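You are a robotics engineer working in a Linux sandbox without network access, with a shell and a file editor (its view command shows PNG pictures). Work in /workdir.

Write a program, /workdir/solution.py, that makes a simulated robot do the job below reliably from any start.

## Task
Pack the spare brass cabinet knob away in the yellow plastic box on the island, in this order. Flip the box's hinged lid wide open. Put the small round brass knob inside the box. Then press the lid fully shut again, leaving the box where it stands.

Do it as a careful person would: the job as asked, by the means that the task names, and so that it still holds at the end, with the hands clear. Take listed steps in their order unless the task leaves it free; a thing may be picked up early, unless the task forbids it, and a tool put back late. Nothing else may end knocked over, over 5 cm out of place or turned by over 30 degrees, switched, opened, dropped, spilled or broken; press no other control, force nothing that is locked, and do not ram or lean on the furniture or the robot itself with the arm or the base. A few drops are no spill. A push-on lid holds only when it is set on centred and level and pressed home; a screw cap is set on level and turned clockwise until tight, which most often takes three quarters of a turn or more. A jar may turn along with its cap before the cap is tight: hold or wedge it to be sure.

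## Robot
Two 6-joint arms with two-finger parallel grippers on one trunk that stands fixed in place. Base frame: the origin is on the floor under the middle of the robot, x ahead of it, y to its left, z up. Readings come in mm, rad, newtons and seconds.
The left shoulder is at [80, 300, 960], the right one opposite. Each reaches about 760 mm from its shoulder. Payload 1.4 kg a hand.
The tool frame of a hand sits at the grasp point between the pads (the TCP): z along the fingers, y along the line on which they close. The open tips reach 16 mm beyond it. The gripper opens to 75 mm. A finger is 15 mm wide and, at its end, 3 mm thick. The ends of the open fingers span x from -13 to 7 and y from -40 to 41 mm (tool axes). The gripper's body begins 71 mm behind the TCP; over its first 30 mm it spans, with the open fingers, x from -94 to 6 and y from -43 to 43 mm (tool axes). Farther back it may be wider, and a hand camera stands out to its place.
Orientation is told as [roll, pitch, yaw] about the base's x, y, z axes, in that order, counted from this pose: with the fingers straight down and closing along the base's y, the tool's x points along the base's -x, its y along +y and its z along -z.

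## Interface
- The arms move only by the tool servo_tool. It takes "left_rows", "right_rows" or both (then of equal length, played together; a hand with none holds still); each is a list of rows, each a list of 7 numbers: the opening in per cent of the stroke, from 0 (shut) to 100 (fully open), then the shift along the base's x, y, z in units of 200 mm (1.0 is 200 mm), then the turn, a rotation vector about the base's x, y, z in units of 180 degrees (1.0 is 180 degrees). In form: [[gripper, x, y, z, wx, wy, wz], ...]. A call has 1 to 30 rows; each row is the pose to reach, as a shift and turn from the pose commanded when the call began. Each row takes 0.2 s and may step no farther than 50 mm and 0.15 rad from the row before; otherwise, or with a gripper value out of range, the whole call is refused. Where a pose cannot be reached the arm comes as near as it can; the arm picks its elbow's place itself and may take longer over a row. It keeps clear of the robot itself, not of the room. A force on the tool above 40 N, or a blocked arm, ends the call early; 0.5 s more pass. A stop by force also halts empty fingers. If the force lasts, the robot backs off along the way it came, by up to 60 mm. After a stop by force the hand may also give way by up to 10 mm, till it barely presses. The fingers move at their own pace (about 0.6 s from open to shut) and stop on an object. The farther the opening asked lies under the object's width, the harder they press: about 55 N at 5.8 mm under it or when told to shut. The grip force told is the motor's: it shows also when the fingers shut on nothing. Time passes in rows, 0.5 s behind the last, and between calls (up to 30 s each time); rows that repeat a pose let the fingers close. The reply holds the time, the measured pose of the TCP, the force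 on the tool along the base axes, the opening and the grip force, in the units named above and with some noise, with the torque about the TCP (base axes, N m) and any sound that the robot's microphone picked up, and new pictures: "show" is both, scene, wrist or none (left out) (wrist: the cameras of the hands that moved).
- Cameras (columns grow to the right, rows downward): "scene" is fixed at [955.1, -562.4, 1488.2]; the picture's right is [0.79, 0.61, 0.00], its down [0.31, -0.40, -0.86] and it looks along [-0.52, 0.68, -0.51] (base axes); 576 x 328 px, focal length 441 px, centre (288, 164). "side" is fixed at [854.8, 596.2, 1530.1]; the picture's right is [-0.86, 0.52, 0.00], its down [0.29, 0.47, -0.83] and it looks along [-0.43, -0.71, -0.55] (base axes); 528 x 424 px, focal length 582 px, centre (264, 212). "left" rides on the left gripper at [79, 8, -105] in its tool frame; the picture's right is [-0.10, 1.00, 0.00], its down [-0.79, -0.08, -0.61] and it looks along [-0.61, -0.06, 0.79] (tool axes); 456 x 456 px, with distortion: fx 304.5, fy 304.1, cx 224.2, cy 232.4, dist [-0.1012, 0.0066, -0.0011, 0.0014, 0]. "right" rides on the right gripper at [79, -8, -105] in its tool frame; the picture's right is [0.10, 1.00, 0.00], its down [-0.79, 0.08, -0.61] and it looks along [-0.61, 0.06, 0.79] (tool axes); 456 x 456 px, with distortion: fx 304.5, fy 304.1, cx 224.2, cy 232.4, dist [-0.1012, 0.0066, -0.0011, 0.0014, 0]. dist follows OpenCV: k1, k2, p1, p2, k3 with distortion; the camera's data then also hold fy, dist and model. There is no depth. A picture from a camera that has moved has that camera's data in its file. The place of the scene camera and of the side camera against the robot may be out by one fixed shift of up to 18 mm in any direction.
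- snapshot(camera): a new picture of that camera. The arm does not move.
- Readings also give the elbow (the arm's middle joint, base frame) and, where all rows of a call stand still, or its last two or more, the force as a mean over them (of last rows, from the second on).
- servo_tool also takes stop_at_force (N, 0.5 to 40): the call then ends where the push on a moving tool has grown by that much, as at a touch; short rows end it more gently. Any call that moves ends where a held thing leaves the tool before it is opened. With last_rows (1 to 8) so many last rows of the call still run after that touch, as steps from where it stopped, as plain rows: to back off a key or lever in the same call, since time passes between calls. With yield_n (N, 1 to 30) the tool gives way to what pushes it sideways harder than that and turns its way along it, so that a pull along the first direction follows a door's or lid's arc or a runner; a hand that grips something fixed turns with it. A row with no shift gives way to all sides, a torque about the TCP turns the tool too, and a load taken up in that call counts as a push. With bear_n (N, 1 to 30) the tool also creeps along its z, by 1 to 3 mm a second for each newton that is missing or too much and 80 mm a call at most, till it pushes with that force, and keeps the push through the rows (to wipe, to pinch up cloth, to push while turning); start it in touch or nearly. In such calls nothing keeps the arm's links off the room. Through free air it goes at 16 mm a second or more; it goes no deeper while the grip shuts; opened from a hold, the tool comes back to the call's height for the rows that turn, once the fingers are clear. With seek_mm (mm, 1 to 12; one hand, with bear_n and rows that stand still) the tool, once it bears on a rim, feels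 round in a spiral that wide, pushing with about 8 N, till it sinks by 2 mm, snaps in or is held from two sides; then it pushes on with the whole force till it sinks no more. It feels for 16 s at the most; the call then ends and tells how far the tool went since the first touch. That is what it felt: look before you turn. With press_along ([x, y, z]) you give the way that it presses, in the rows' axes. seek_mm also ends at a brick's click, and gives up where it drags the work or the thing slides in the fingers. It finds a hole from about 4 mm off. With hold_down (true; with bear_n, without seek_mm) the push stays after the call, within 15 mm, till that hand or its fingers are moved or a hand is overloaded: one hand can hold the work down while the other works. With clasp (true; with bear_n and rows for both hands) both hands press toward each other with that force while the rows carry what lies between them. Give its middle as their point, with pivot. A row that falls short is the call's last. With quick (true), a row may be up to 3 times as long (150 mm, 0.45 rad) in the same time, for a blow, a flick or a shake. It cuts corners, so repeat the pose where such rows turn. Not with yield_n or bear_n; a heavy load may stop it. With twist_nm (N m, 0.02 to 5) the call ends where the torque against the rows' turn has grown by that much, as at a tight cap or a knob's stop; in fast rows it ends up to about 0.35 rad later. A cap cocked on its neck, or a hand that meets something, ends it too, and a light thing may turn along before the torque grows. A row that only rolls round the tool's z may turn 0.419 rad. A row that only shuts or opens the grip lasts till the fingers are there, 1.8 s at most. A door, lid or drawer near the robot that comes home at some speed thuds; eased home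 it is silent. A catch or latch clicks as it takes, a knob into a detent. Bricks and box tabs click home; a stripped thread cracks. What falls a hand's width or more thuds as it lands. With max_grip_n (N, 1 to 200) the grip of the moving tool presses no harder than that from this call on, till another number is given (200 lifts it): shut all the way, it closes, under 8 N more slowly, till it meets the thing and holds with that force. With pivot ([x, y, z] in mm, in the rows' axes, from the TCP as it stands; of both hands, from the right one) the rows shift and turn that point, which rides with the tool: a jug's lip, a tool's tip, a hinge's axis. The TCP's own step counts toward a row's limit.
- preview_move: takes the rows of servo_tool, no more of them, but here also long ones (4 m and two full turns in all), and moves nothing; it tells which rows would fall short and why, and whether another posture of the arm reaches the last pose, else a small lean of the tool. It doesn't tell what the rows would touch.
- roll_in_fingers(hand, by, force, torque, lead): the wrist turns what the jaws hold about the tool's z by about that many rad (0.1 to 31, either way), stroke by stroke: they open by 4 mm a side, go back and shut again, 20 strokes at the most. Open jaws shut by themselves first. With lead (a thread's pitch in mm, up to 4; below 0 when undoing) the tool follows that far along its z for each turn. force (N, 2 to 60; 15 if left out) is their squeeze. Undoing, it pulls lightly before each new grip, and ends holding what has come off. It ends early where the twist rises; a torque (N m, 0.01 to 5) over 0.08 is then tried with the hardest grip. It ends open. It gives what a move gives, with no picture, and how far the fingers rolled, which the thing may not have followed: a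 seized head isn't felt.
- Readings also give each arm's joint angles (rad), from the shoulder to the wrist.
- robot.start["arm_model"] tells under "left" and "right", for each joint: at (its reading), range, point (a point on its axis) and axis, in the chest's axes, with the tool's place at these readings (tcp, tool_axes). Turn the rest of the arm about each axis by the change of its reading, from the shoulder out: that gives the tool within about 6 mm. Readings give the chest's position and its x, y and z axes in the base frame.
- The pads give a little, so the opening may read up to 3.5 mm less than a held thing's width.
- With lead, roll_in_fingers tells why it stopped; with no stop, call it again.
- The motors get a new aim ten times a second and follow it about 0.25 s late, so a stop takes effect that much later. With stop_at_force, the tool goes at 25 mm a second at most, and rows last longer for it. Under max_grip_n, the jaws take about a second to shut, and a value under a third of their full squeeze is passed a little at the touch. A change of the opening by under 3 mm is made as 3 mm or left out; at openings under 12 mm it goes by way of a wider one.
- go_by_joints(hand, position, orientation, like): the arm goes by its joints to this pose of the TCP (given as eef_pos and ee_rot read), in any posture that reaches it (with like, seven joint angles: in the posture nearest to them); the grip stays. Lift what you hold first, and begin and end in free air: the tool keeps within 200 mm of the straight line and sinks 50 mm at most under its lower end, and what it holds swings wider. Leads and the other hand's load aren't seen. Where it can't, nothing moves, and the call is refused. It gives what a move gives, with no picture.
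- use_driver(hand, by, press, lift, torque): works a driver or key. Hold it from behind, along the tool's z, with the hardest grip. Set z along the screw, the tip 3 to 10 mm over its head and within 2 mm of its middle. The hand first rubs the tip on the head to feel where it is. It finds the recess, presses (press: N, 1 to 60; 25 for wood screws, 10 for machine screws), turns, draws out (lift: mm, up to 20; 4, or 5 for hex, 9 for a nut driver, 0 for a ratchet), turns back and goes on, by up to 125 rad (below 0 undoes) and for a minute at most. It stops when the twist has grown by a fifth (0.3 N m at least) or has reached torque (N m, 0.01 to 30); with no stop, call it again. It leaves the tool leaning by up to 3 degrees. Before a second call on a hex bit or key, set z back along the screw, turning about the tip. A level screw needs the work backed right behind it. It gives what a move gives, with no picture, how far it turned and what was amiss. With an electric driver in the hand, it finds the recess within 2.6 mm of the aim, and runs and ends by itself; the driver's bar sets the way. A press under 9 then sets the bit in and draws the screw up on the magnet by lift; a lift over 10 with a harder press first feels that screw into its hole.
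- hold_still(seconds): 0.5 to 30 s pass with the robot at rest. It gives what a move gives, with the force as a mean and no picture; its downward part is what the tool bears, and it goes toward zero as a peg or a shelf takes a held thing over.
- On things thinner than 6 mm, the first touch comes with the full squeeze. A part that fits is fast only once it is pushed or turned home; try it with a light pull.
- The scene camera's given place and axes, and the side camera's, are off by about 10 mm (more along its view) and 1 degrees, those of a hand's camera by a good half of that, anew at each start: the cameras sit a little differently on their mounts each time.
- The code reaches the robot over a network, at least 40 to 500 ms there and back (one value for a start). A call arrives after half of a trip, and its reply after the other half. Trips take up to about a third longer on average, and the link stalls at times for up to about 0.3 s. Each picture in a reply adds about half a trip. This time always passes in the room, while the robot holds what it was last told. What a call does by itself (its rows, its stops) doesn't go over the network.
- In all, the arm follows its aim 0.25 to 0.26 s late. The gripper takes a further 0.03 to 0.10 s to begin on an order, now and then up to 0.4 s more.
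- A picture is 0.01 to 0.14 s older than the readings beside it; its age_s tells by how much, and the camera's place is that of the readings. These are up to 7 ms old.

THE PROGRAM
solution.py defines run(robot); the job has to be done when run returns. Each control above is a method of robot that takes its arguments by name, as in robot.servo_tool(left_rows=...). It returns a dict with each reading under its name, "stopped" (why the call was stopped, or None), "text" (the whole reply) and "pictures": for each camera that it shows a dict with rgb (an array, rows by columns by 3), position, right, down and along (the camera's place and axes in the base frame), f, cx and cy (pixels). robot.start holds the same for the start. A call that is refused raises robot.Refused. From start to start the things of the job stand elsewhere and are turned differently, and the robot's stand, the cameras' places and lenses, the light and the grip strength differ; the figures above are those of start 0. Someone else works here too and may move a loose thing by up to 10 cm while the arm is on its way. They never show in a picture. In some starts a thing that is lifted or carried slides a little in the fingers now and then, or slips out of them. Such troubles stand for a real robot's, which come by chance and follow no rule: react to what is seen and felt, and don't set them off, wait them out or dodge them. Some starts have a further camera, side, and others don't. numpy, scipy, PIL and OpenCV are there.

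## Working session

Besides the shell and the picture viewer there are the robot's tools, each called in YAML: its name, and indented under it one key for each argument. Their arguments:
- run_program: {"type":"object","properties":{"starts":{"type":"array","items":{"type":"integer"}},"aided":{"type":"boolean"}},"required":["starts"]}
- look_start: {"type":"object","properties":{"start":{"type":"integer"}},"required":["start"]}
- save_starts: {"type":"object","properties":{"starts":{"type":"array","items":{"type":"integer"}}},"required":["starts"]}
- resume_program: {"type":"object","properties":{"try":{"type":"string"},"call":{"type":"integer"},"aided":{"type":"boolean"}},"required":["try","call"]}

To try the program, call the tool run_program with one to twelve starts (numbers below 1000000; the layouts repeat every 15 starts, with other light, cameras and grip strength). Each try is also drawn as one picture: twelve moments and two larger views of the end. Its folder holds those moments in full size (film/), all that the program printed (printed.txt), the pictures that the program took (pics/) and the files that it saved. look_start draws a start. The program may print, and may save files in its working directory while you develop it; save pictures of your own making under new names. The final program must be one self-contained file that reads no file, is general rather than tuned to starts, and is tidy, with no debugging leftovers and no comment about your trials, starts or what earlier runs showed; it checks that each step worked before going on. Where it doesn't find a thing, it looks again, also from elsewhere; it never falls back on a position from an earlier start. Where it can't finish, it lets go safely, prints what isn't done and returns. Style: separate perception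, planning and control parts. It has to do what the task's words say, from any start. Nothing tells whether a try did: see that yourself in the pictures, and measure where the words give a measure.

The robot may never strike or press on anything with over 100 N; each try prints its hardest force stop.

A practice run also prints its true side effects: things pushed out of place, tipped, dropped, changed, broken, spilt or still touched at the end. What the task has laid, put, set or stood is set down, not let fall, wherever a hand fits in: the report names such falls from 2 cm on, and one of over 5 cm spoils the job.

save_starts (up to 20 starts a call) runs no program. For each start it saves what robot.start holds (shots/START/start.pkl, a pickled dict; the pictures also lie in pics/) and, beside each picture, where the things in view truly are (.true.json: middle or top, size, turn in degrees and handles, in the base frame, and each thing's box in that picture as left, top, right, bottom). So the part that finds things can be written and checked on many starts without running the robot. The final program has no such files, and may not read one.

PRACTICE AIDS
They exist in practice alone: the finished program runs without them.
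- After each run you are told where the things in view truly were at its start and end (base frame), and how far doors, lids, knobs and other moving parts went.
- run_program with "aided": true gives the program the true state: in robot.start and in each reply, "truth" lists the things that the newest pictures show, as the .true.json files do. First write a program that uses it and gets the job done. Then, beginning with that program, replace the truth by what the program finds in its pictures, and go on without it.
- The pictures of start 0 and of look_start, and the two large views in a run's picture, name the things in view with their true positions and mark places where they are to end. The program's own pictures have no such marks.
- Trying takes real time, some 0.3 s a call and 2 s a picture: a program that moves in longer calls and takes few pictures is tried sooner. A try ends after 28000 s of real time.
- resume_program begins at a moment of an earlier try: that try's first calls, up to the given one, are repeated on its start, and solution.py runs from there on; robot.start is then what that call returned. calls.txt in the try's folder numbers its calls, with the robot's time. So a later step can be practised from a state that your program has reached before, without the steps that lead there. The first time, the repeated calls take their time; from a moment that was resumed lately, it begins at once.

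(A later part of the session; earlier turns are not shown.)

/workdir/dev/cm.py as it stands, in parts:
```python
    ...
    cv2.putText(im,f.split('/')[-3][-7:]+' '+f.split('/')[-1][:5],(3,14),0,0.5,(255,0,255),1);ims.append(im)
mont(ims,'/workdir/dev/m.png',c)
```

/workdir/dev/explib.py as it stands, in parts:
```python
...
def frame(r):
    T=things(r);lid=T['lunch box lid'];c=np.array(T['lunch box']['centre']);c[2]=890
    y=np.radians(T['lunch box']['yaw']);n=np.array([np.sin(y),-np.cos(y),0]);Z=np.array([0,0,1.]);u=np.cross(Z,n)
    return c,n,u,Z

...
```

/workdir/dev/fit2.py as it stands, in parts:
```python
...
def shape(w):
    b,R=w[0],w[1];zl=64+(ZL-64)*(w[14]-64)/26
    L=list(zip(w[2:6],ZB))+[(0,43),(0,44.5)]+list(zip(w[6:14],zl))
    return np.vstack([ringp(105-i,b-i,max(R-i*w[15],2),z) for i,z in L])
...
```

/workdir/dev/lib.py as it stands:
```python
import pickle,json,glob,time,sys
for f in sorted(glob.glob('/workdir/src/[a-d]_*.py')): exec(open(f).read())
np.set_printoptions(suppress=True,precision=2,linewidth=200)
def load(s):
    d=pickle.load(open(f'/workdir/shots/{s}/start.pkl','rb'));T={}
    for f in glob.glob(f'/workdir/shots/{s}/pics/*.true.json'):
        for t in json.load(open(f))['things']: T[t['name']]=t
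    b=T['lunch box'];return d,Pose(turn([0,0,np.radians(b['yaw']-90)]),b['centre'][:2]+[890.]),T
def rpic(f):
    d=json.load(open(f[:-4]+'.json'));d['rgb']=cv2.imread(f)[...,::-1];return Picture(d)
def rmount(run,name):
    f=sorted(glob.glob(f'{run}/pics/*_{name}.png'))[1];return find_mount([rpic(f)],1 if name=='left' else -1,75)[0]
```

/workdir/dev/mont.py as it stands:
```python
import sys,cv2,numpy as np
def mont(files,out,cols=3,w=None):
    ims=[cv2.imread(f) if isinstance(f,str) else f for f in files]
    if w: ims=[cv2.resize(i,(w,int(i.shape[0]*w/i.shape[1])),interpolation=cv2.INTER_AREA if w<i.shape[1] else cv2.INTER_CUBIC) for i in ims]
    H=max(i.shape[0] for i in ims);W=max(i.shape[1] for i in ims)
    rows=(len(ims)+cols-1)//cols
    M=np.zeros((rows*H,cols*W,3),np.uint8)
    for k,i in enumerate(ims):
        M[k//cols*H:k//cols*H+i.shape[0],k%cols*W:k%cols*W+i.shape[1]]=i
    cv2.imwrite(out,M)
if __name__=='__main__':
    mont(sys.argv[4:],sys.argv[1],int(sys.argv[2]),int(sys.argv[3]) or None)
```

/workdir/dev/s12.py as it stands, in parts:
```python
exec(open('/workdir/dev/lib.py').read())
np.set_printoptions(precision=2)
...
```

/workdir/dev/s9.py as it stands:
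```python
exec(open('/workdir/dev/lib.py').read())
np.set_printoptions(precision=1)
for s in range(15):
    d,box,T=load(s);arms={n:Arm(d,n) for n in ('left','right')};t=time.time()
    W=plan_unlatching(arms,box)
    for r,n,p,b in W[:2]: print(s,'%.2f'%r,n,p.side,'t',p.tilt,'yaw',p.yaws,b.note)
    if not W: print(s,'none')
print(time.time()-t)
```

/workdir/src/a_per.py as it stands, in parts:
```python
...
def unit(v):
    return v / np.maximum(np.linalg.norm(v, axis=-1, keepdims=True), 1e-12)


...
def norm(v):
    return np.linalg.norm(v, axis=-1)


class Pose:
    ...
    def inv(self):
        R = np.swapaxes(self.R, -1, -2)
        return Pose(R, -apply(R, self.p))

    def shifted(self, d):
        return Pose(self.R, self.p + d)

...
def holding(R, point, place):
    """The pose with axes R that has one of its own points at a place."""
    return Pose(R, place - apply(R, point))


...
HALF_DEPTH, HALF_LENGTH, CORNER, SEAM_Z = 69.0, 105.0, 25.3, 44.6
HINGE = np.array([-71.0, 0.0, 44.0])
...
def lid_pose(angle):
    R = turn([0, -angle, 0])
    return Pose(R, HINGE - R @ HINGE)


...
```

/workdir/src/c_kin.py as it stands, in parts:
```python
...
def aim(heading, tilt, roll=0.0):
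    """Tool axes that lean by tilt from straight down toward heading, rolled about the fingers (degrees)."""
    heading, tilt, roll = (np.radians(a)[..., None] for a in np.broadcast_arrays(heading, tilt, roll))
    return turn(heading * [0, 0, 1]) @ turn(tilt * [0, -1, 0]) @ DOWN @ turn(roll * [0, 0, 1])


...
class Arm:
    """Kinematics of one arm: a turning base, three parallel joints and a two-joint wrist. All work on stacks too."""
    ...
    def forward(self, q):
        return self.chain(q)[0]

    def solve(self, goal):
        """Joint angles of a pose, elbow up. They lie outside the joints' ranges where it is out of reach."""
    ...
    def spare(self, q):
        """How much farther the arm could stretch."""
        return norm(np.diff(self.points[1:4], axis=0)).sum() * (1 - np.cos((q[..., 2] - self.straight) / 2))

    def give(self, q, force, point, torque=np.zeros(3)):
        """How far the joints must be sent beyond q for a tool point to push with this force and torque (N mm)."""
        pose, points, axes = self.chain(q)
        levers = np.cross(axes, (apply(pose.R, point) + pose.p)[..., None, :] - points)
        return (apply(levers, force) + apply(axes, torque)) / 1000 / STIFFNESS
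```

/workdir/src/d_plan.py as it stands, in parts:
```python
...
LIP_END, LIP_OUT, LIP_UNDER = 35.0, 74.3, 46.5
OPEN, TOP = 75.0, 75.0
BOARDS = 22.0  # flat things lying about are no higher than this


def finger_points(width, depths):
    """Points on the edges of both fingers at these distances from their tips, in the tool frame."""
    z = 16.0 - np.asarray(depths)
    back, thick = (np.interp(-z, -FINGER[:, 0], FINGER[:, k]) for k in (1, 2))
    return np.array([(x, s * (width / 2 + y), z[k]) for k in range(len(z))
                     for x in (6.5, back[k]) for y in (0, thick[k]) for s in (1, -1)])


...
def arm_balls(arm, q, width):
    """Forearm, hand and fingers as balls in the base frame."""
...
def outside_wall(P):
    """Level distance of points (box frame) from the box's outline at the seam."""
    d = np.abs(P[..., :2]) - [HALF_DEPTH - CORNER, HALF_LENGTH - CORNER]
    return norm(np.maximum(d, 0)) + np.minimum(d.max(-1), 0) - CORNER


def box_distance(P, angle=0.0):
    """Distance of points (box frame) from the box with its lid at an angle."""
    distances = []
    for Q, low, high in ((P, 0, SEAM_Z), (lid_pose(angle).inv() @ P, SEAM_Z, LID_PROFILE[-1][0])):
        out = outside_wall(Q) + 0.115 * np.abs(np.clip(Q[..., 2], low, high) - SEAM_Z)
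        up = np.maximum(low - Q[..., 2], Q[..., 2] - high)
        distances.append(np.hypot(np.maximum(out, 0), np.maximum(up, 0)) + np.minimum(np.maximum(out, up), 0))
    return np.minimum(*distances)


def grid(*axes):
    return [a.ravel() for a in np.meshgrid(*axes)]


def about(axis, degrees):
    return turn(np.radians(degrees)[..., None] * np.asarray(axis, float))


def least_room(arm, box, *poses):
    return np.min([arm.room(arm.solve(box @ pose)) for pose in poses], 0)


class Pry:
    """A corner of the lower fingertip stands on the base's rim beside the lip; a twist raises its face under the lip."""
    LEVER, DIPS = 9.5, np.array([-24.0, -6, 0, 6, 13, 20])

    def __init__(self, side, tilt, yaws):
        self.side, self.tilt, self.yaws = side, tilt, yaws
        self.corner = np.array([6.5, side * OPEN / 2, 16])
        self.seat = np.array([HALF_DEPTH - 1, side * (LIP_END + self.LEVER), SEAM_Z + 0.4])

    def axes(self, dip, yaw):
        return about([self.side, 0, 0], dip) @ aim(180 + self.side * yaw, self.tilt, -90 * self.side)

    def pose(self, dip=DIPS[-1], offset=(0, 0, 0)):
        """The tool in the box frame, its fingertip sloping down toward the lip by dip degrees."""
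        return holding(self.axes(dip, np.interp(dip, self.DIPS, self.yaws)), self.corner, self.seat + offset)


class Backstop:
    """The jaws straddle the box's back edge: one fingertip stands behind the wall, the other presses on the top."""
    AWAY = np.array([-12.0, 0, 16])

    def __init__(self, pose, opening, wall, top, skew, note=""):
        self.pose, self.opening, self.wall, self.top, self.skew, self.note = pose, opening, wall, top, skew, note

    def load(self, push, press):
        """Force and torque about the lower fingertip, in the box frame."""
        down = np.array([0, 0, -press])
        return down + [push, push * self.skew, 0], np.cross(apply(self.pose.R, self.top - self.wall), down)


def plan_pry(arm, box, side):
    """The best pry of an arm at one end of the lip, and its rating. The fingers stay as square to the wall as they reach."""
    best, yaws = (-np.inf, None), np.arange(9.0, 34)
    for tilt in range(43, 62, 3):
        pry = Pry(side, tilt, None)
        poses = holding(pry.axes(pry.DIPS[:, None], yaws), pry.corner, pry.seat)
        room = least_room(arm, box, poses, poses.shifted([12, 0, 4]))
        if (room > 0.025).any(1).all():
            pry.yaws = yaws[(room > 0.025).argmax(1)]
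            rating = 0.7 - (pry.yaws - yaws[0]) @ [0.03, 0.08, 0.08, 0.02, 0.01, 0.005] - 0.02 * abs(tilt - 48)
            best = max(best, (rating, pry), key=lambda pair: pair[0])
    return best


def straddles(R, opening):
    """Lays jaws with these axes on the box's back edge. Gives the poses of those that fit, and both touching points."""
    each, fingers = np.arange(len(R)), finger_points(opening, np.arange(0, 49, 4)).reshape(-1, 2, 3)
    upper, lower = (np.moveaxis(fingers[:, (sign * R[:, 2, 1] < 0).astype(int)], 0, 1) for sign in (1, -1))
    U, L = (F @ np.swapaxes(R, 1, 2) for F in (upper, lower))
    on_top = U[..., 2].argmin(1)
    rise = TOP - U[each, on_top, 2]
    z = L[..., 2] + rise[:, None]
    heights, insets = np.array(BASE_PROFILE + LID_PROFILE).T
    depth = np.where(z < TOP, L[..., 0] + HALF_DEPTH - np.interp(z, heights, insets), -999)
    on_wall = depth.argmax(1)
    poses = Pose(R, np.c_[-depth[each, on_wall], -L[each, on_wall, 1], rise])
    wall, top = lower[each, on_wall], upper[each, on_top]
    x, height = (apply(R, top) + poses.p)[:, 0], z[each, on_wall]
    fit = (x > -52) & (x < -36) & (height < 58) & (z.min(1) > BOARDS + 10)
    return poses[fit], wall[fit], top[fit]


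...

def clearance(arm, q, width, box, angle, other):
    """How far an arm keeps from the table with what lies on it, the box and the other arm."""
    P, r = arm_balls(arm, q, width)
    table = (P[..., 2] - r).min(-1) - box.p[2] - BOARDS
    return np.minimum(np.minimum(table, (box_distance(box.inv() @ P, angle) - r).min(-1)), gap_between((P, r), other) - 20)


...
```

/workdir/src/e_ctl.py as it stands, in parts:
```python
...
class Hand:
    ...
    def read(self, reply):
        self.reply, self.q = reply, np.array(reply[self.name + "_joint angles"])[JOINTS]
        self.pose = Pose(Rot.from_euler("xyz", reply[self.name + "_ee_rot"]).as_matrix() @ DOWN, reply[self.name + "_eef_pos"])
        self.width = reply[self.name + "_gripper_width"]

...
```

```bash
cd /workdir && python3 - <<'EOF'
s=open('src/d_plan.py').read()
a=s.index('class Pry:');b=s.index('class Backstop:')
s=s[:a]+'''class Pry:
    """A corner of the lower fingertip stands on the base's rim beside the lip; a twist raises its face under the lip."""
    LEVER, TILT, YAW = 9.5, 49.0, 9.0
    DIPS = np.array([-32.0, -24, -12, 0, 7, 14, 20])

    def __init__(self, side):
        self.side, self.tilts, self.yaws = side, self.TILT + 0 * self.DIPS, self.YAW + 0 * self.DIPS
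        self.corner = np.array([6.5, side * OPEN / 2, 16])
        self.seat = np.array([HALF_DEPTH - 1, side * (LIP_END + self.LEVER), SEAM_Z + 0.4])

    def axes(self, dip, tilt, yaw):
        return about([self.side, 0, 0], dip) @ aim(180 + self.side * yaw, tilt, -90 * self.side)

    def pose(self, dip=DIPS[-1], offset=(0, 0, 0)):
        """The tool in the box frame, its fingertip sloping down toward the lip by dip degrees."""
        R = self.axes(dip, np.interp(dip, self.DIPS, self.tilts), np.interp(dip, self.DIPS, self.yaws))
        return holding(R, self.corner, self.seat + offset)


'''+s[b:]
a=s.index('def plan_pry');b=s.index('def straddles')
s=s[:a]+'''def plan_pry(arm, box, side):
    """The pry of an arm at one end of the lip, and its rating. At each dip the fingers lie as well as they can reach."""
    pry = Pry(side)
    tilts, yaws = grid(np.arange(40.0, 69, 1.5), np.arange(4.0, 35, 1.5))
    poses = holding(pry.axes(pry.DIPS[:, None], tilts, yaws), pry.corner, pry.seat)
    room = least_room(arm, box, poses, poses.shifted([12, 0, 4]))
    cost = np.where(room > 0.03, (tilts - pry.TILT) ** 2 + (yaws - pry.YAW) ** 2 * np.where(yaws < pry.YAW, 8, 1), np.inf)
    pry.tilts, pry.yaws = tilts[cost.argmin(1)], yaws[cost.argmin(1)]
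    return 0.7 - np.sqrt(cost.min(1)) @ [0.01, 0.03, 0.08, 0.05, 0.02, 0.01, 0.005], pry


'''+s[b:]
s=s.replace("            if pry:\n","            if rating > -np.inf:\n")
open('src/d_plan.py','w').write(s)
s=open('dev/s9.py').read().replace("'t',p.tilt,'yaw',p.yaws,b.note","'t',p.tilts.round(),'yaw',p.yaws.round(),b.note[:40]")
open('dev/s9.py','w').write(s)
EOF
python3 dev/s9.py | cut -c1-200
```

```text
0 0.53 left 1 t [49. 49. 49. 49. 49. 49. 49.] yaw [10. 10. 10. 10. 10. 10. 10.] room 0.40 spare 36 lead 127 gap 49 w 36.
1 0.24 right 1 t [49. 49. 49. 49. 49. 49. 49.] yaw [10. 10. 10. 10. 10. 10. 10.] room 0.35 spare 40 lead 105 gap 21 w 36.
2 0.82 left 1 t [49. 49. 49. 49. 49. 49. 50.] yaw [10. 10. 10. 10. 10. 10. 10.] room 0.53 spare 131 lead 56 gap 41 w 44.
3 0.59 left 1 t [49. 49. 49. 49. 49. 52. 54.] yaw [10. 10. 10. 10. 14. 19. 24.] room 0.72 spare 124 lead 47 gap 41 w 44.
4 0.94 left 1 t [49. 49. 49. 49. 49. 49. 49.] yaw [10. 10. 10. 10. 10. 10. 10.] room 0.52 spare 224 lead 26 gap 49 w 44.
5 0.72 right -1 t [49. 49. 49. 49. 49. 49. 49.] yaw [10. 10. 10. 10. 10. 10. 10.] room 0.46 spare 45 lead 81 gap 43 w 44.0
6 0.76 left 1 t [49. 49. 49. 49. 49. 49. 49.] yaw [10. 10. 10. 10. 10. 10. 10.] room 0.36 spare 56 lead 65 gap 39 w 44.0
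7 0.36 left 1 t [49. 49. 49. 49. 49. 49. 49.] yaw [10. 10. 10. 10. 10. 10. 10.] room 0.48 spare 44 lead 162 gap 63 w 36.
8 0.71 right -1 t [49. 49. 49. 49. 49. 50. 56.] yaw [10. 10. 10. 10. 13. 19. 22.] room 0.78 spare 223 lead 26 gap 43 w 36.
9 0.69 right -1 t [49. 49. 49. 49. 49. 49. 49.] yaw [10. 10. 10. 10. 10. 10. 10.] room 0.38 spare 41 lead 88 gap 53 w 36.0
9 0.30 right 1 t [49. 49. 49. 49. 49. 49. 49.] yaw [10. 10. 10. 10. 10. 10. 10.] room 0.37 spare 38 lead 142 gap 35 w 36.
10 0.25 right 1 t [49. 49. 49. 49. 49. 49. 49.] yaw [10. 10. 10. 10. 10. 10. 10.] room 0.30 spare 35 lead 126 gap 27 w 36.
11 0.28 left 1 t [49. 49. 49. 50. 56. 56. 62.] yaw [10. 10. 10. 13. 16. 22. 22.] room 0.78 spare 155 lead 44 gap 40 w 54.
12 0.60 right -1 t [49. 49. 49. 49. 50. 55. 56.] yaw [10. 10. 10. 10. 13. 18. 22.] room 0.90 spare 156 lead 54 gap 40 w 36.
13 0.25 left 1 t [49. 49. 49. 49. 49. 49. 49.] yaw [10. 10. 10. 10. 10. 10. 10.] room 0.19 spare 25 lead 139 gap 64 w 36.
14 0.79 right -1 t [49. 49. 49. 49. 49. 49. 49.] yaw [10. 10. 10. 10. 10. 10. 10.] room 0.20 spare 53 lead 60 gap 47 w 44.0
14 0.60 right 1 t [49. 49. 49. 49. 49. 49. 49.] yaw [10. 10. 10. 10. 10. 10.  8.] room 0.21 spare 30 lead 72 gap 41 w 44.0
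0.2496500015258789
```

```bash
cd /workdir && sed -i 's/np.arange(4.0, 35, 1.5))/np.arange(4.5, 35, 1.5))/' src/d_plan.py && cat > dev/k1.py <<'EOF'
exec(open('/workdir/dev/lib.py').read())
sys.path.insert(0,'/workdir/dev')
from mont import mont
ims=[]
for s in range(20):
    for cam in ('scene','side','right'):
        f=f'/workdir/shots/{s}/pics/000_{cam}.png'
        try: T=json.load(open(f[:-4]+'.true.json'))['things']
        except Exception: continue
        for t in T:
            if 'knob' in t['name']:
                if not ims: print(t)
                b=[v for k,v in t.items() if k in('box','bbox','pixels','in_picture')][0];c=np.array([b[0]+b[2],b[1]+b[3]])/2;r=22 if cam!='right' else 44
                im=cv2.getRectSubPix(cv2.imread(f),(2*r,2*r),tuple(c));im=cv2.resize(im,(176,176),interpolation=cv2.INTER_CUBIC)
                cv2.putText(im,f'{s} {cam}',(3,14),0,0.5,(255,0,0),1);ims.append(im)
mont(ims,'/workdir/dev/m.png',10)
EOF
python3 dev/k1.py
```

```text
{'name': 'brass cabinet knob', 'centre': [683.0, -89.0, 903.0], 'size': [32.0, 32.0, 26.0], 'yaw': 7.0, 'tilt': 0, 'foot_top_z': [890.0, 916.0], 'box': [318, 291, 335, 311]}Traceback (most recent call last):
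  File "/workdir/dev/k1.py", line 13, in <module>
    b=[v for k,v in t.items() if k in('box','bbox','pixels','in_picture')][0];c=np.array([b[0]+b[2],b[1]+b[3]])/2;r=22 if cam!='right' else 44
      ~~~~~~~~~~~~~~~~~~~~~~~~~~~~~~~~~~~~~~~~~~~~~~~~~~~~~~~~~~~~~~~~~~~~^^^
IndexError: list index out of range
```

```bash
cd /workdir && python3 - <<'EOF'
import json,glob
for s in range(20):
    o=[]
    for f in sorted(glob.glob(f'shots/{s}/pics/*.true.json')):
        T={t['name']:t for t in json.load(open(f))['things']}
        o.append((f.split('_')[-1][:-10],T.get('brass cabinet knob',{}).get('box','nobox' if 'brass cabinet knob' in T else None),'B' if 'lunch box' in T else '-'))
    print(s,*[f'{a}:{b}{c}' for a,b,c in o])
EOF
sed -i "s/if 'knob' in t\['name'\]:/if 'knob' in t['name'] and 'box' in t:/" dev/k1.py; python3 dev/k1.py >/dev/null && echo ok
```

```text
0 left:noboxB right:[372, 453, 403, 475]B scene:[318, 291, 335, 311]B side:[122, 303, 142, 326]B
1 left:noboxB right:noboxB scene:[270, 103, 279, 113]B side:[175, 343, 192, 360]B
2 left:noboxB right:noboxB scene:[405, 273, 421, 290]B side:[169, 199, 181, 213]B
3 left:noboxB right:[388, 422, 413, 458]B scene:[333, 292, 350, 313]B side:[203, 318, 218, 336]B
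4 left:noboxB right:noboxB scene:[188, 219, 202, 234]B side:[243, 367, 262, 388]B
5 left:noboxB right:noboxB scene:[273, 125, 283, 136]B side:[338, 268, 354, 284]B
6 left:noboxB right:[370, 421, 416, 467]B scene:[292, 277, 309, 297]B side:[199, 286, 214, 302]B
7 left:noboxB right:[194, 357, 202, 376]B scene:[332, 290, 347, 308]B side:[133, 215, 150, 233]B
8 left:noboxB right:noboxB scene:[220, 157, 233, 172]B side:[234, 360, 252, 380]B
9 left:noboxB right:noboxB scene:[257, 176, 271, 191]B side:[174, 301, 194, 323]B
10 left:noboxB right:[422, 386, 467, 429]B scene:[325, 194, 336, 206]B side:[248, 196, 263, 212]B
11 left:noboxB right:noboxB scene:[361, 187, 373, 199]B side:[280, 365, 300, 390]B
12 left:noboxB right:noboxB scene:[274, 180, 286, 194]B side:[188, 370, 209, 392]B
13 left:noboxB right:[378, 428, 416, 465]B scene:[349, 191, 360, 203]B side:[146, 323, 167, 346]B
14 left:noboxB right:noboxB scene:[210, 209, 225, 225]B side:[329, 358, 350, 381]B
15 left:noboxB right:[391, 461, 409, 473]B scene:[338, 260, 351, 274]B side:[127, 301, 147, 323]B
16 left:noboxB right:noboxB scene:[304, 111, 314, 122]B side:[311, 377, 332, 400]B
17 left:noboxB right:noboxB scene:[389, 258, 404, 275]B side:[292, 337, 308, 354]B
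18 left:noboxB right:[385, 420, 420, 457]B scene:[190, 242, 207, 260]B side:[265, 365, 287, 391]B
19 left:noboxB right:noboxB scene:[387, 186, 401, 200]B side:[123, 270, 142, 291]B
ok
```

View /workdir/dev/m.png

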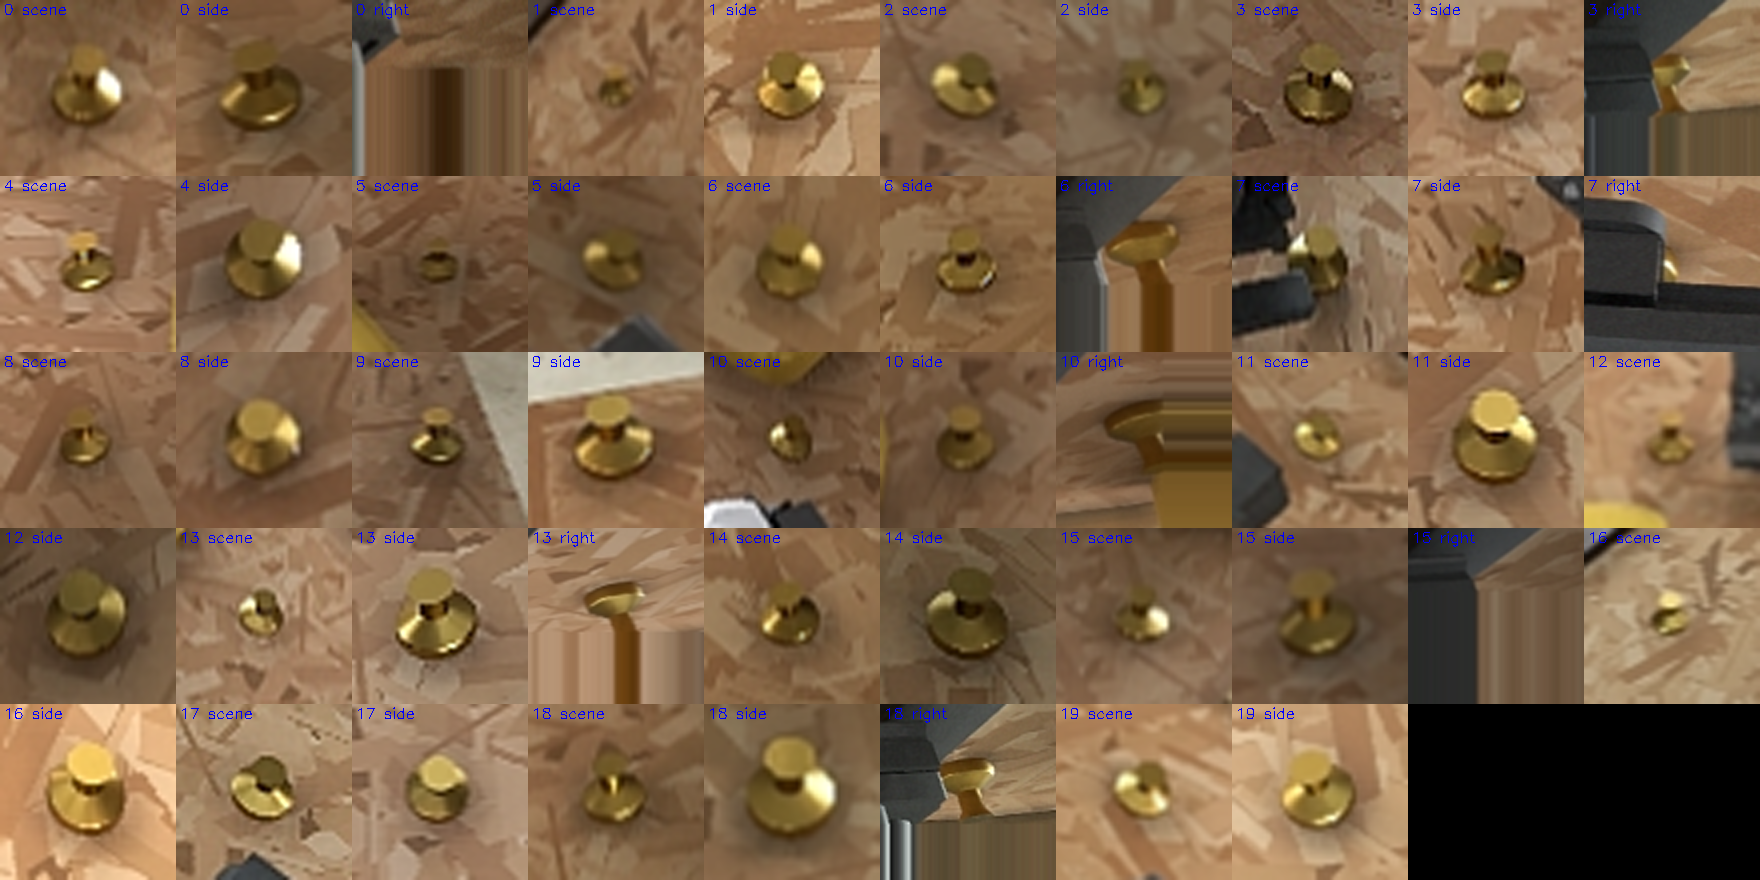

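```bash
cd /workdir && python3 - <<'EOF'
s=open('src/d_plan.py').read()
a=s.index('def box_distance');b=s.index('def grid')
s=s[:a]+'''def box_distance(P, angle=0.0):
    """Distance of points (box frame) from the box with its lid at an angle; a wide open box is hollow."""
    distances = []
    for Q, low, high in ((P, 0, SEAM_Z), (lid_pose(angle).inv() @ P, SEAM_Z, TOP)):
        out = outside_wall(Q) + 0.115 * np.abs(np.clip(Q[..., 2], low, high) - SEAM_Z)
        if angle > 1 and low == 0:
            out = np.abs(out + 1.5) - 1.5
        up = np.maximum(low - Q[..., 2], Q[..., 2] - high)
        distances.append(np.hypot(np.maximum(out, 0), np.maximum(up, 0)) + np.minimum(np.maximum(out, up), 0))
    return np.minimum(*distances)


'''+s[b:]
s=s.replace('''def clearance(arm''','''class Way:
    """Places (box frame) that a point of the tool passes while the tool keeps its axes."""

    def __init__(self, R, point, places, rating, note=""):
        self.poses, self.point, self.rating, self.note = [holding(R, point, place) for place in places], point, rating, note


def all_axes(arm, box, place, headings, tilts, rolls):
    """Tool axes in the box frame, with headings counted from the arm's own direction to a place."""
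    toward = np.degrees(np.arctan2(*(box @ np.asarray(place, float) - arm.points[0])[1::-1]))
    return box.R.T @ aim(*grid(toward + np.asarray(headings), tilts, rolls))


def plan_way(arm, box, R, points, places, opening, angles, liking=0.0, fingers=3.0, ground=BOARDS, load=None):
    """Picks from a stack of tool axes those with which the arm passes all places best.

    The lid stands at one of angles at each place. The fingers behind their tips keep the distance fingers from the box,
    and the hand keeps above the height ground. load is a force that the arm has to give at the last place.
    """
    points, places = np.broadcast_to(points, (len(R), 3)), np.broadcast_to(places, (len(R),) + np.shape(places)[-2:])
    q = arm.solve(box @ holding(R[:, None], points[:, None], places))
    room = arm.room(q).min(1)
    rating = liking + 5 * np.minimum(room, 0.2) - 0.02 * np.maximum(35 - arm.spare(q).min(1), 0)
    if load is not None:
        sent = q[:, -1] + arm.give(q[:, -1], box.R @ load, points)
        rating += 10 * np.minimum(arm.room(sent), 0) - 0.005 * norm(arm.forward(sent).p - arm.forward(q[:, -1]).p)
    best = np.argsort(-np.where(room > 0.03, rating, -np.inf))[:min((room > 0.03).sum(), 1500)]
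    if not len(best):
        return None
    blades, clear, low = finger_points(opening, np.arange(12, 69, 7)), np.inf, np.inf
    for k, angle in enumerate(angles):
        P, r = arm_balls(arm, q[best, k], opening)
        P, r, F = box.inv() @ P[:, 32:], r[32:], box.inv() @ arm.forward(q[best, k]) @ blades
        clear = np.minimum(clear, np.minimum((box_distance(P, angle) - r).min(1), box_distance(F, angle).min(1) + 8 - fingers))
        low = np.minimum(low, (P[..., 2] - r).min(1) - ground)
    rating = rating[best] + 0.04 * np.minimum(clear, 20) + 0.02 * np.minimum(low, 20) - 99 * ((clear < 8) | (low < 0))
    k, i = rating.argmax(), best[rating.argmax()]
    note = f'r {rating[k]:.2f} room {room[i]:.2f} spare {arm.spare(q[i]).min():.0f} clear {clear[k]:.0f} low {low[k]:.0f} tilt {np.degrees(np.arccos(-R[i][2, 2])):.0f} z {R[i][:, 2]} y {R[i][:, 1]} at {places[i][-1]}'
    return Way(R[i], points[i], places[i], rating[k], note) if rating[k] > -50 else None


def around_hinge(degrees, radius):
    return HINGE + radius * np.array([np.cos(np.radians(degrees)), 0, np.sin(np.radians(degrees))])


def plan_opening(arm, box):
    """The lower fingertip comes up under the lip, slips under the rim and pushes the lid over its dead point."""
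    yaw, tilt, side = grid(np.arange(-40, 41, 5), np.arange(55, 81, 5), [1, -1])
    points = np.c_[-6.5 * side * np.clip(-yaw / 10, -1, 1), side * OPEN / 2, np.full(len(yaw), 16)]
    arc = [(6, 135), (12, 132), (20, 128), (30, 124), (45, 120), (60, 116), (78, 114), (95, 113), (111, 113)]
    places = [(90, 0, 46), (76, 0, 44), (71, 0, 45), (68, 0, 50)] + [around_hinge(*a) for a in arc]
    liking = -0.015 * np.abs(yaw) - 0.03 * np.abs(tilt - 72)
    return plan_way(arm, box, aim(180 + yaw, tilt, -90 * side), points, places, OPEN, [AJAR], liking)


def plan_closing(arm, box):
    """The shut fingers push the open lid from behind until it tips forward."""
    R = all_axes(arm, box, [-120, 0, 0], np.arange(-90, 91, 10), np.arange(20, 86, 8), np.arange(-180, 180, 20))
    angles, ways = np.radians([105, 105, 93, 80, 66]), []
    for y in (-55, 0, 55):
        places = [lid_pose(a) @ np.array([25, y, TOP + gap]) for a, gap in zip(angles, (25, 4, 4, 4, 4))]
        ways.append(plan_way(arm, box, R, [0, 0, 16], places, 0, angles, -0.003 * abs(y), fingers=0))
    return max(filter(None, ways), key=lambda way: way.rating, default=None)


def plan_pressing(arm, box):
    """The shut fingers press on the lid's top, near its front."""
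    R = all_axes(arm, box, [40, 0, 0], np.arange(-40, 41, 10), np.arange(0, 61, 5), np.arange(-90, 91, 30))
    corners = finger_points(0, [0])
    points = corners[(R[:, 2] @ corners.T).argmin(1)] * [1, 0, 1]
    return plan_way(arm, box, R, points, [(42, 0, TOP + 30), (42, 0, TOP)], 0, [AJAR, 0], load=[0, 0, -28])


KNOB_HOLD, KNOB_GAP, FLOOR = 12.0, 60.0, 3.0  # the fingertips' height on the knob, the opening around it, the box's floor


def knob_points(R):
    """Where the middle of the knob's underside lies in the tool frame when fingers with these axes hold its foot."""
    lowest = np.where(R[:, 2, :1] > 0, [-6.5, 0, 16], [6.5, 0, 16])
    along = R[:, 2] * [1, 0, 1]
    middle = unit(np.array([-0.38, 0, -0.92]))
    foot = np.array([0, 0, 16]) + middle * ((24.5 - KNOB_HOLD + ((lowest - [0, 0, 16]) * along).sum(1)) / (along @ middle))[:, None]
    return foot - 24.5 * R[:, 2]


def level_axes(arm, box, place):
    """Tool axes whose jaws close about level."""
    R = all_axes(arm, box, place, np.arange(-80, 81, 10), np.arange(2, 61, 4), np.arange(-90, 91, 10))
    return R[(np.abs(R[:, 2, 1]) < 0.13) & (R[:, 2, 0] < 0.2)]


def plan_picking(arm, box, knob):
    """The fingers come down on either side of the knob, which stands at this place of the box frame."""
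    R = level_axes(arm, box, knob)
    places = knob + [0, 0, 1] * np.array([[45], [0]])
    liking = 1.0 * -R[:, 2, 2] - 4 * np.abs(R[:, 2, 1])
    return plan_way(arm, box, R, knob_points(R), places, KNOB_GAP, [WIDE, WIDE], liking, fingers=6, ground=5)


def plan_placing(arm, box, held, up):
    """The knob goes down onto the box's floor; held is its underside and up its axis, in the tool frame."""
    R, ways = level_axes(arm, box, [0, 0, 0]), []
    lean = np.arccos(np.clip(R[:, 2] @ up, -1, 1))
    R, lean = R[lean < 0.75], lean[lean < 0.75]
    for x, y in zip(*grid([-25, 0, 25], [-55, -28, 0, 28, 55])):
        places = [(x, y, z) for z in (SEAM_Z + 18, 30, FLOOR)]
        ways.append(plan_way(arm, box, R, held, places, 35, [WIDE] * 3, -1.2 * lean - 0.004 * np.hypot(2 * x, y), fingers=6, ground=8))
    return max(filter(None, ways), key=lambda way: way.rating, default=None)


def clearance(arm''')
s=s.replace("OPEN, TOP = 75.0, 75.0\n","OPEN, TOP = 75.0, 75.0\nAJAR, WIDE = np.radians([2.6, 105])\n")
open('src/d_plan.py','w').write(s)
EOF
cat > dev/s14.py <<'EOF'
exec(open('/workdir/dev/lib.py').read())
np.set_printoptions(precision=1)
which=sys.argv[1]
for s in range(15):
    d,box,T=load(s);arms={n:Arm(d,n) for n in ('left','right')};t=time.time()
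    knob=box.inv()@np.array(T['brass cabinet knob']['centre'][:2]+[890.])
    if which=='knob':
        w=plan_picking(arms['right'],box,knob);print(s,'pick',w and w.note[:-18],w and w.point)
        if w: w2=plan_placing(arms['right'],box,w.point,w.poses[0].R[2]);print(s,'place',w2 and w2.note)
    else:
        f=dict(open=plan_opening,close=plan_closing,press=plan_pressing)[which]
        W=[(f(a,box),n) for n,a in arms.items()];w,n=max(W,key=lambda x:x[0].rating if x[0] else -99)
        print(s,n,w and w.note,[x[0] and round(float(x[0].rating),1) for x in W])
print(time.time()-t)
EOF
for w in open close press knob; do python3 dev/s14.py $w | cut -c1-170; done
```

```text
0 left r 2.11 room 0.22 spare 54 clear 38 low 39 tilt 75 z [-1.   0.  -0.3] y [-0.3 -0.   1. ] at [-111.5    0.   149.5] [2.1, 0.7]
1 left r 2.14 room 0.38 spare 80 clear 37 low 46 tilt 70 z [-0.9  0.  -0.3] y [-0.3 -0.   0.9] at [-111.5    0.   149.5] [2.1, 2.1]
2 left r 2.04 room 0.23 spare 45 clear 38 low 39 tilt 75 z [-1.  -0.1 -0.3] y [ 0.3  0.  -1. ] at [-111.5    0.   149.5] [2.0, None]
3 left r 1.84 room 0.31 spare 46 clear 37 low 46 tilt 70 z [-0.9 -0.3 -0.3] y [ 0.3  0.1 -0.9] at [-111.5    0.   149.5] [1.8, None]
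4 left r 2.10 room 0.23 spare 34 clear 38 low 39 tilt 75 z [-1.   0.  -0.3] y [ 0.3 -0.  -1. ] at [-111.5    0.   149.5] [2.1, None]
5 right r 2.14 room 0.24 spare 52 clear 37 low 45 tilt 70 z [-0.9  0.  -0.3] y [ 0.3 -0.  -0.9] at [-111.5    0.   149.5] [1.4, 2.1]
6 left r 2.13 room 0.40 spare 34 clear 37 low 46 tilt 70 z [-0.9  0.  -0.3] y [ 0.3 -0.  -0.9] at [-111.5    0.   149.5] [2.1, None]
7 left r 2.11 room 0.37 spare 36 clear 38 low 39 tilt 75 z [-1.   0.  -0.3] y [-0.3 -0.   1. ] at [-111.5    0.   149.5] [2.1, 1.3]
8 right r 1.84 room 0.32 spare 48 clear 37 low 46 tilt 70 z [-0.9  0.3 -0.3] y [-0.3  0.1  0.9] at [-111.5    0.   149.5] [None, 1.8]
9 right r 2.11 room 0.48 spare 34 clear 37 low 46 tilt 70 z [-0.9  0.  -0.3] y [ 0.3 -0.  -0.9] at [-111.5    0.   149.5] [1.8, 2.1]
10 left r 2.11 room 0.27 spare 46 clear 38 low 39 tilt 75 z [-1.   0.  -0.3] y [-0.3 -0.   1. ] at [-111.5    0.   149.5] [2.1, 2.1]
11 left r 1.66 room 0.51 spare 40 clear 36 low 39 tilt 75 z [-0.8 -0.5 -0.3] y [ 0.2  0.1 -1. ] at [-111.5    0.   149.5] [1.7, None]
12 right r 1.84 room 0.34 spare 46 clear 37 low 46 tilt 70 z [-0.9  0.3 -0.3] y [-0.3  0.1  0.9] at [-111.5    0.   149.5] [None, 1.8]
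13 left r 2.14 room 0.49 spare 36 clear 37 low 45 tilt 70 z [-0.9  0.  -0.3] y [-0.3 -0.   0.9] at [-111.5    0.   149.5] [2.1, 1.6]
14 left r 1.99 room 0.23 spare 53 clear 37 low 46 tilt 70 z [-0.9  0.2 -0.3] y [-0.3  0.1  0.9] at [-111.5    0.   149.5] [2.0, None]
0.01103353500366211
0 right r 1.67 room 0.53 spare 38 clear 11 low 40 tilt 76 z [ 0.5 -0.9 -0.2] y [0.9 0.4 0.3] at [-63.9  55.  145.9] [None, 1.7]
1 left None [None, None]
2 right r 2.20 room 0.27 spare 103 clear 20 low 50 tilt 84 z [ 1.  -0.2 -0.1] y [0.2 0.5 0.9] at [-63.9   0.  145.9] [1.2, 2.2]
3 right r 2.20 room 0.44 spare 125 clear 20 low 50 tilt 84 z [ 1.  -0.1 -0.1] y [ 0.1 -0.2  1. ] at [-63.9   0.  145.9] [1.9, 2.2]
4 right r 2.19 room 0.21 spare 112 clear 20 low 62 tilt 76 z [ 1.   0.  -0.2] y [ 0.2 -0.2  1. ] at [-63.9   0.  145.9] [1.0, 2.2]
5 left r 1.90 room 0.30 spare 66 clear 12 low 50 tilt 84 z [ 0.6  0.8 -0.1] y [ 0.1 -0.2 -1. ] at [-63.9   0.  145.9] [1.9, None]
6 right r 2.11 room 0.29 spare 98 clear 18 low 31 tilt 84 z [ 0.9 -0.5 -0.1] y [0.4 0.6 0.6] at [-63.9   0.  145.9] [None, 2.1]
7 left None [None, None]
8 left r 2.20 room 0.48 spare 259 clear 20 low 65 tilt 84 z [ 1.   0.2 -0.1] y [-0.1  0.2 -1. ] at [-63.9   0.  145.9] [2.2, 1.7]
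9 left r 0.96 room 0.12 spare 22 clear 10 low 20 tilt 84 z [ 0.4  0.9 -0.1] y [-0.9  0.4 -0.3] at [-63.9 -55.  145.9] [1.0, None]
10 left None [None, None]
11 right r 2.18 room 0.21 spare 87 clear 19 low 62 tilt 76 z [ 1.   0.  -0.2] y [ 0.2 -0.2  1. ] at [-63.9   0.  145.9] [None, 2.2]
12 left r 2.20 room 0.25 spare 112 clear 20 low 65 tilt 84 z [ 1.   0.  -0.1] y [-0.1  0.2 -1. ] at [-63.9   0.  145.9] [2.2, 1.7]
13 left None [None, None]
14 left r 1.78 room 0.23 spare 42 clear 10 low 37 tilt 76 z [ 0.4  0.9 -0.2] y [ 0.4 -0.4 -0.8] at [-63.9   0.  145.9] [1.8, None]
0.4788475036621094
0 left r 1.02 room 0.49 spare 35 clear 14 low 89 tilt 40 z [-0.5 -0.4 -0.8] y [ 0.5 -0.8  0. ] at [42.  0. 75.] [1.0, 0.2]
1 left r 1.58 room 0.24 spare 37 clear 16 low 126 tilt 20 z [-0.3  0.1 -0.9] y [-0.3 -1.   0. ] at [42.  0. 75.] [1.6, 0.9]
2 left r 1.37 room 0.40 spare 36 clear 15 low 112 tilt 30 z [-0.4 -0.3 -0.9] y [ 0.6 -0.8  0. ] at [42.  0. 75.] [1.4, 0.6]
3 left r 1.48 room 0.33 spare 39 clear 16 low 123 tilt 25 z [-0.3 -0.3 -0.9] y [ 0.8 -0.6  0. ] at [42.  0. 75.] [1.5, 0.3]
4 left r 1.34 room 0.46 spare 39 clear 15 low 112 tilt 30 z [-0.4 -0.3 -0.9] y [ 0.7 -0.7  0. ] at [42.  0. 75.] [1.3, 1.3]
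5 right r 1.10 room 0.48 spare 34 clear 14 low 89 tilt 40 z [-0.4  0.5 -0.8] y [-0.8 -0.5  0. ] at [42.  0. 75.] [0.9, 1.1]
6 left r 1.34 room 0.46 spare 39 clear 15 low 112 tilt 30 z [-0.4 -0.2 -0.9] y [ 0.5 -0.9  0. ] at [42.  0. 75.] [1.3, 0.7]
7 left r 0.93 room 0.53 spare 39 clear 13 low 77 tilt 45 z [-0.7  0.  -0.7] y [-0. -1.  0.] at [42.  0. 75.] [0.9, 0.0]
8 right r 1.36 room 0.40 spare 35 clear 15 low 112 tilt 30 z [ 0.2  0.5 -0.9] y [-0.9  0.3  0. ] at [42.  0. 75.] [1.1, 1.4]
9 left r 1.12 room 0.49 spare 35 clear 14 low 89 tilt 40 z [ 0.1  0.6 -0.8] y [-1.   0.2  0. ] at [42.  0. 75.] [1.1, 1.1]
10 left r 1.34 room 0.46 spare 39 clear 15 low 112 tilt 30 z [-0.4  0.3 -0.9] y [-0.6 -0.8  0. ] at [42.  0. 75.] [1.3, 0.9]
11 right r 1.04 room 0.48 spare 34 clear 14 low 89 tilt 40 z [ 0.6 -0.3 -0.8] y [0.4 0.9 0. ] at [42.  0. 75.] [0.9, 1.0]
12 right r 1.25 room 0.51 spare 38 clear 15 low 101 tilt 35 z [-0.4  0.4 -0.8] y [-0.7 -0.7  0. ] at [42.  0. 75.] [0.5, 1.3]
13 left r 1.08 room 0.50 spare 36 clear 13 low 77 tilt 45 z [-0.5 -0.5 -0.7] y [ 0.7 -0.7  0. ] at [42.  0. 75.] [1.1, 0.5]
14 left r 1.58 room 0.24 spare 37 clear 16 low 126 tilt 20 z [-0.2  0.2 -0.9] y [-0.7 -0.7  0. ] at [42.  0. 75.] [1.6, 0.5]
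0.052037954330444336
0 pick None None
1 pick r 3.10 room 0.53 spare 39 clear 248 low 75 tilt 26 z [-0.4  0.1 -0.9] y [-0.2 -1.   0. ] at [ [ 7.   0.  29.1]
1 place r 1.71 room 0.51 spare 37 clear 19 low 26 tilt 46 z [-0.7 -0.2 -0.7] y [ 0.1 -1.   0.1] at [0. 0. 3.]
2 pick r 3.07 room 0.53 spare 39 clear 150 low 66 tilt 30 z [-0.  -0.5 -0.9] y [ 1.  -0.1  0. ] at [-33 [ 8.7  0.  28.6]
2 place r 1.77 room 0.48 spare 34 clear 19 low 37 tilt 42 z [ 0.2 -0.6 -0.7] y [0.9 0.3 0. ] at [ 0. 28.  3.]
3 pick r 3.07 room 0.52 spare 38 clear 39 low 66 tilt 30 z [ 0.2 -0.5 -0.9] y [0.9 0.3 0. ] at [-23 [ 8.7  0.  28.6]
3 place r 1.07 room 0.33 spare 21 clear 10 low 28 tilt 46 z [ 0.4 -0.6 -0.7] y [ 0.8  0.6 -0.1] at [ 0. 28.  3.]
4 pick r 2.93 room 0.50 spare 36 clear 17 low 57 tilt 34 z [ 0.5 -0.3 -0.8] y [0.5 0.9 0. ] at [-15 [10.2  0.  27.9]
4 place r 2.20 room 0.47 spare 58 clear 31 low 57 tilt 34 z [-0.  -0.6 -0.8] y [ 1.  -0.1  0. ] at [0. 0. 3.]
5 pick r 3.13 room 0.45 spare 38 clear 63 low 80 tilt 22 z [-0.3  0.2 -0.9] y [-0.6 -0.8  0. ] at [ [ 5.3  0.  29.4]
5 place r 1.85 room 0.50 spare 36 clear 24 low 47 tilt 38 z [-0.6  0.3 -0.8] y [-0.3 -0.9 -0.1] at [0. 0. 3.]
6 pick r 2.89 room 0.31 spare 54 clear 25 low 28 tilt 46 z [ 0.7 -0.2 -0.7] y [0.3 1.  0. ] at [-17 [14.4  0.  25.1]
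6 place r 2.20 room 0.54 spare 40 clear 21 low 28 tilt 46 z [ 0.  -0.7 -0.7] y [1. 0. 0.] at [0. 0. 3.]
7 pick r 3.17 room 0.29 spare 36 clear 216 low 83 tilt 14 z [-0.2 -0.1 -1. ] y [ 0.6 -0.8  0. ] at [-17 [ 1.7  0.  29.6]
7 place r 0.25 room 0.19 spare 12 clear 10 low 11 tilt 50 z [-0.1 -0.8 -0.6] y [ 1.  -0.1  0. ] at [ 0. 28.  3.]
8 pick r 3.15 room 0.38 spare 45 clear 118 low 81 tilt 18 z [-0.   0.3 -1. ] y [-1.  -0.1  0. ] at [ [ 3.6  0.  29.6]
8 place r 2.04 room 0.31 spare 33 clear 31 low 81 tilt 18 z [-0.1  0.3 -1. ] y [-1.  -0.3  0. ] at [  0. -28.   3.]
9 pick r 3.19 room 0.21 spare 64 clear 106 low 85 tilt 6 z [-0.   0.1 -1. ] y [-1.  -0.3  0. ] at [ [-2.1  0.  29. ]
9 place r 1.48 room 0.47 spare 33 clear 20 low 42 tilt 38 z [-0.6  0.1 -0.8] y [-0.1 -1.  -0.1] at [0. 0. 3.]
10 pick r 3.13 room 0.46 spare 42 clear 22 low 80 tilt 22 z [-0.4 -0.1 -0.9] y [ 0.2 -1.   0. ] at [ [ 5.3  0.  29.4]
10 place r 1.61 room 0.40 spare 27 clear 23 low 35 tilt 42 z [-0.6 -0.2 -0.7] y [ 0.1 -1.   0.1] at [0. 0. 3.]
11 pick r 2.92 room 0.50 spare 36 clear 16 low 75 tilt 26 z [ 0.1 -0.4 -0.9] y [1.  0.1 0. ] at [-19 [ 7.   0.  29.1]
11 place r 2.09 room 0.44 spare 36 clear 27 low 75 tilt 26 z [ 0.2 -0.4 -0.9] y [0.9 0.4 0. ] at [ 0. 28.  3.]
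12 pick r 3.19 room 0.22 spare 61 clear 87 low 85 tilt 6 z [-0.   0.1 -1. ] y [-0.9 -0.5  0. ] at [ 22 [-2.1  0.  29. ]
12 place r 1.77 room 0.48 spare 35 clear 32 low 70 tilt 26 z [-0.1  0.4 -0.9] y [-1.   0.   0.1] at [0. 0. 3.]
13 pick r 1.95 room 0.37 spare 25 clear 10 low 8 tilt 54 z [-0.2 -0.8 -0.6] y [ 1.  -0.2  0. ] at [-13 [16.6  0.  22.5]
13 place r 1.68 room 0.52 spare 38 clear 16 low 8 tilt 54 z [-0.2 -0.8 -0.6] y [ 1.  -0.3  0. ] at [ 0. 28.  3.]
14 pick r 3.10 room 0.49 spare 35 clear 103 low 75 tilt 26 z [-0.4  0.2 -0.9] y [-0.4 -0.9  0. ] at [ [ 7.   0.  29.1]
14 place r -0.33 room 0.10 spare 8 clear 8 low 4 tilt 54 z [-0.8 -0.  -0.6] y [ 0. -1.  0.] at [  0. -28.   3.]
0.12339425086975098
```

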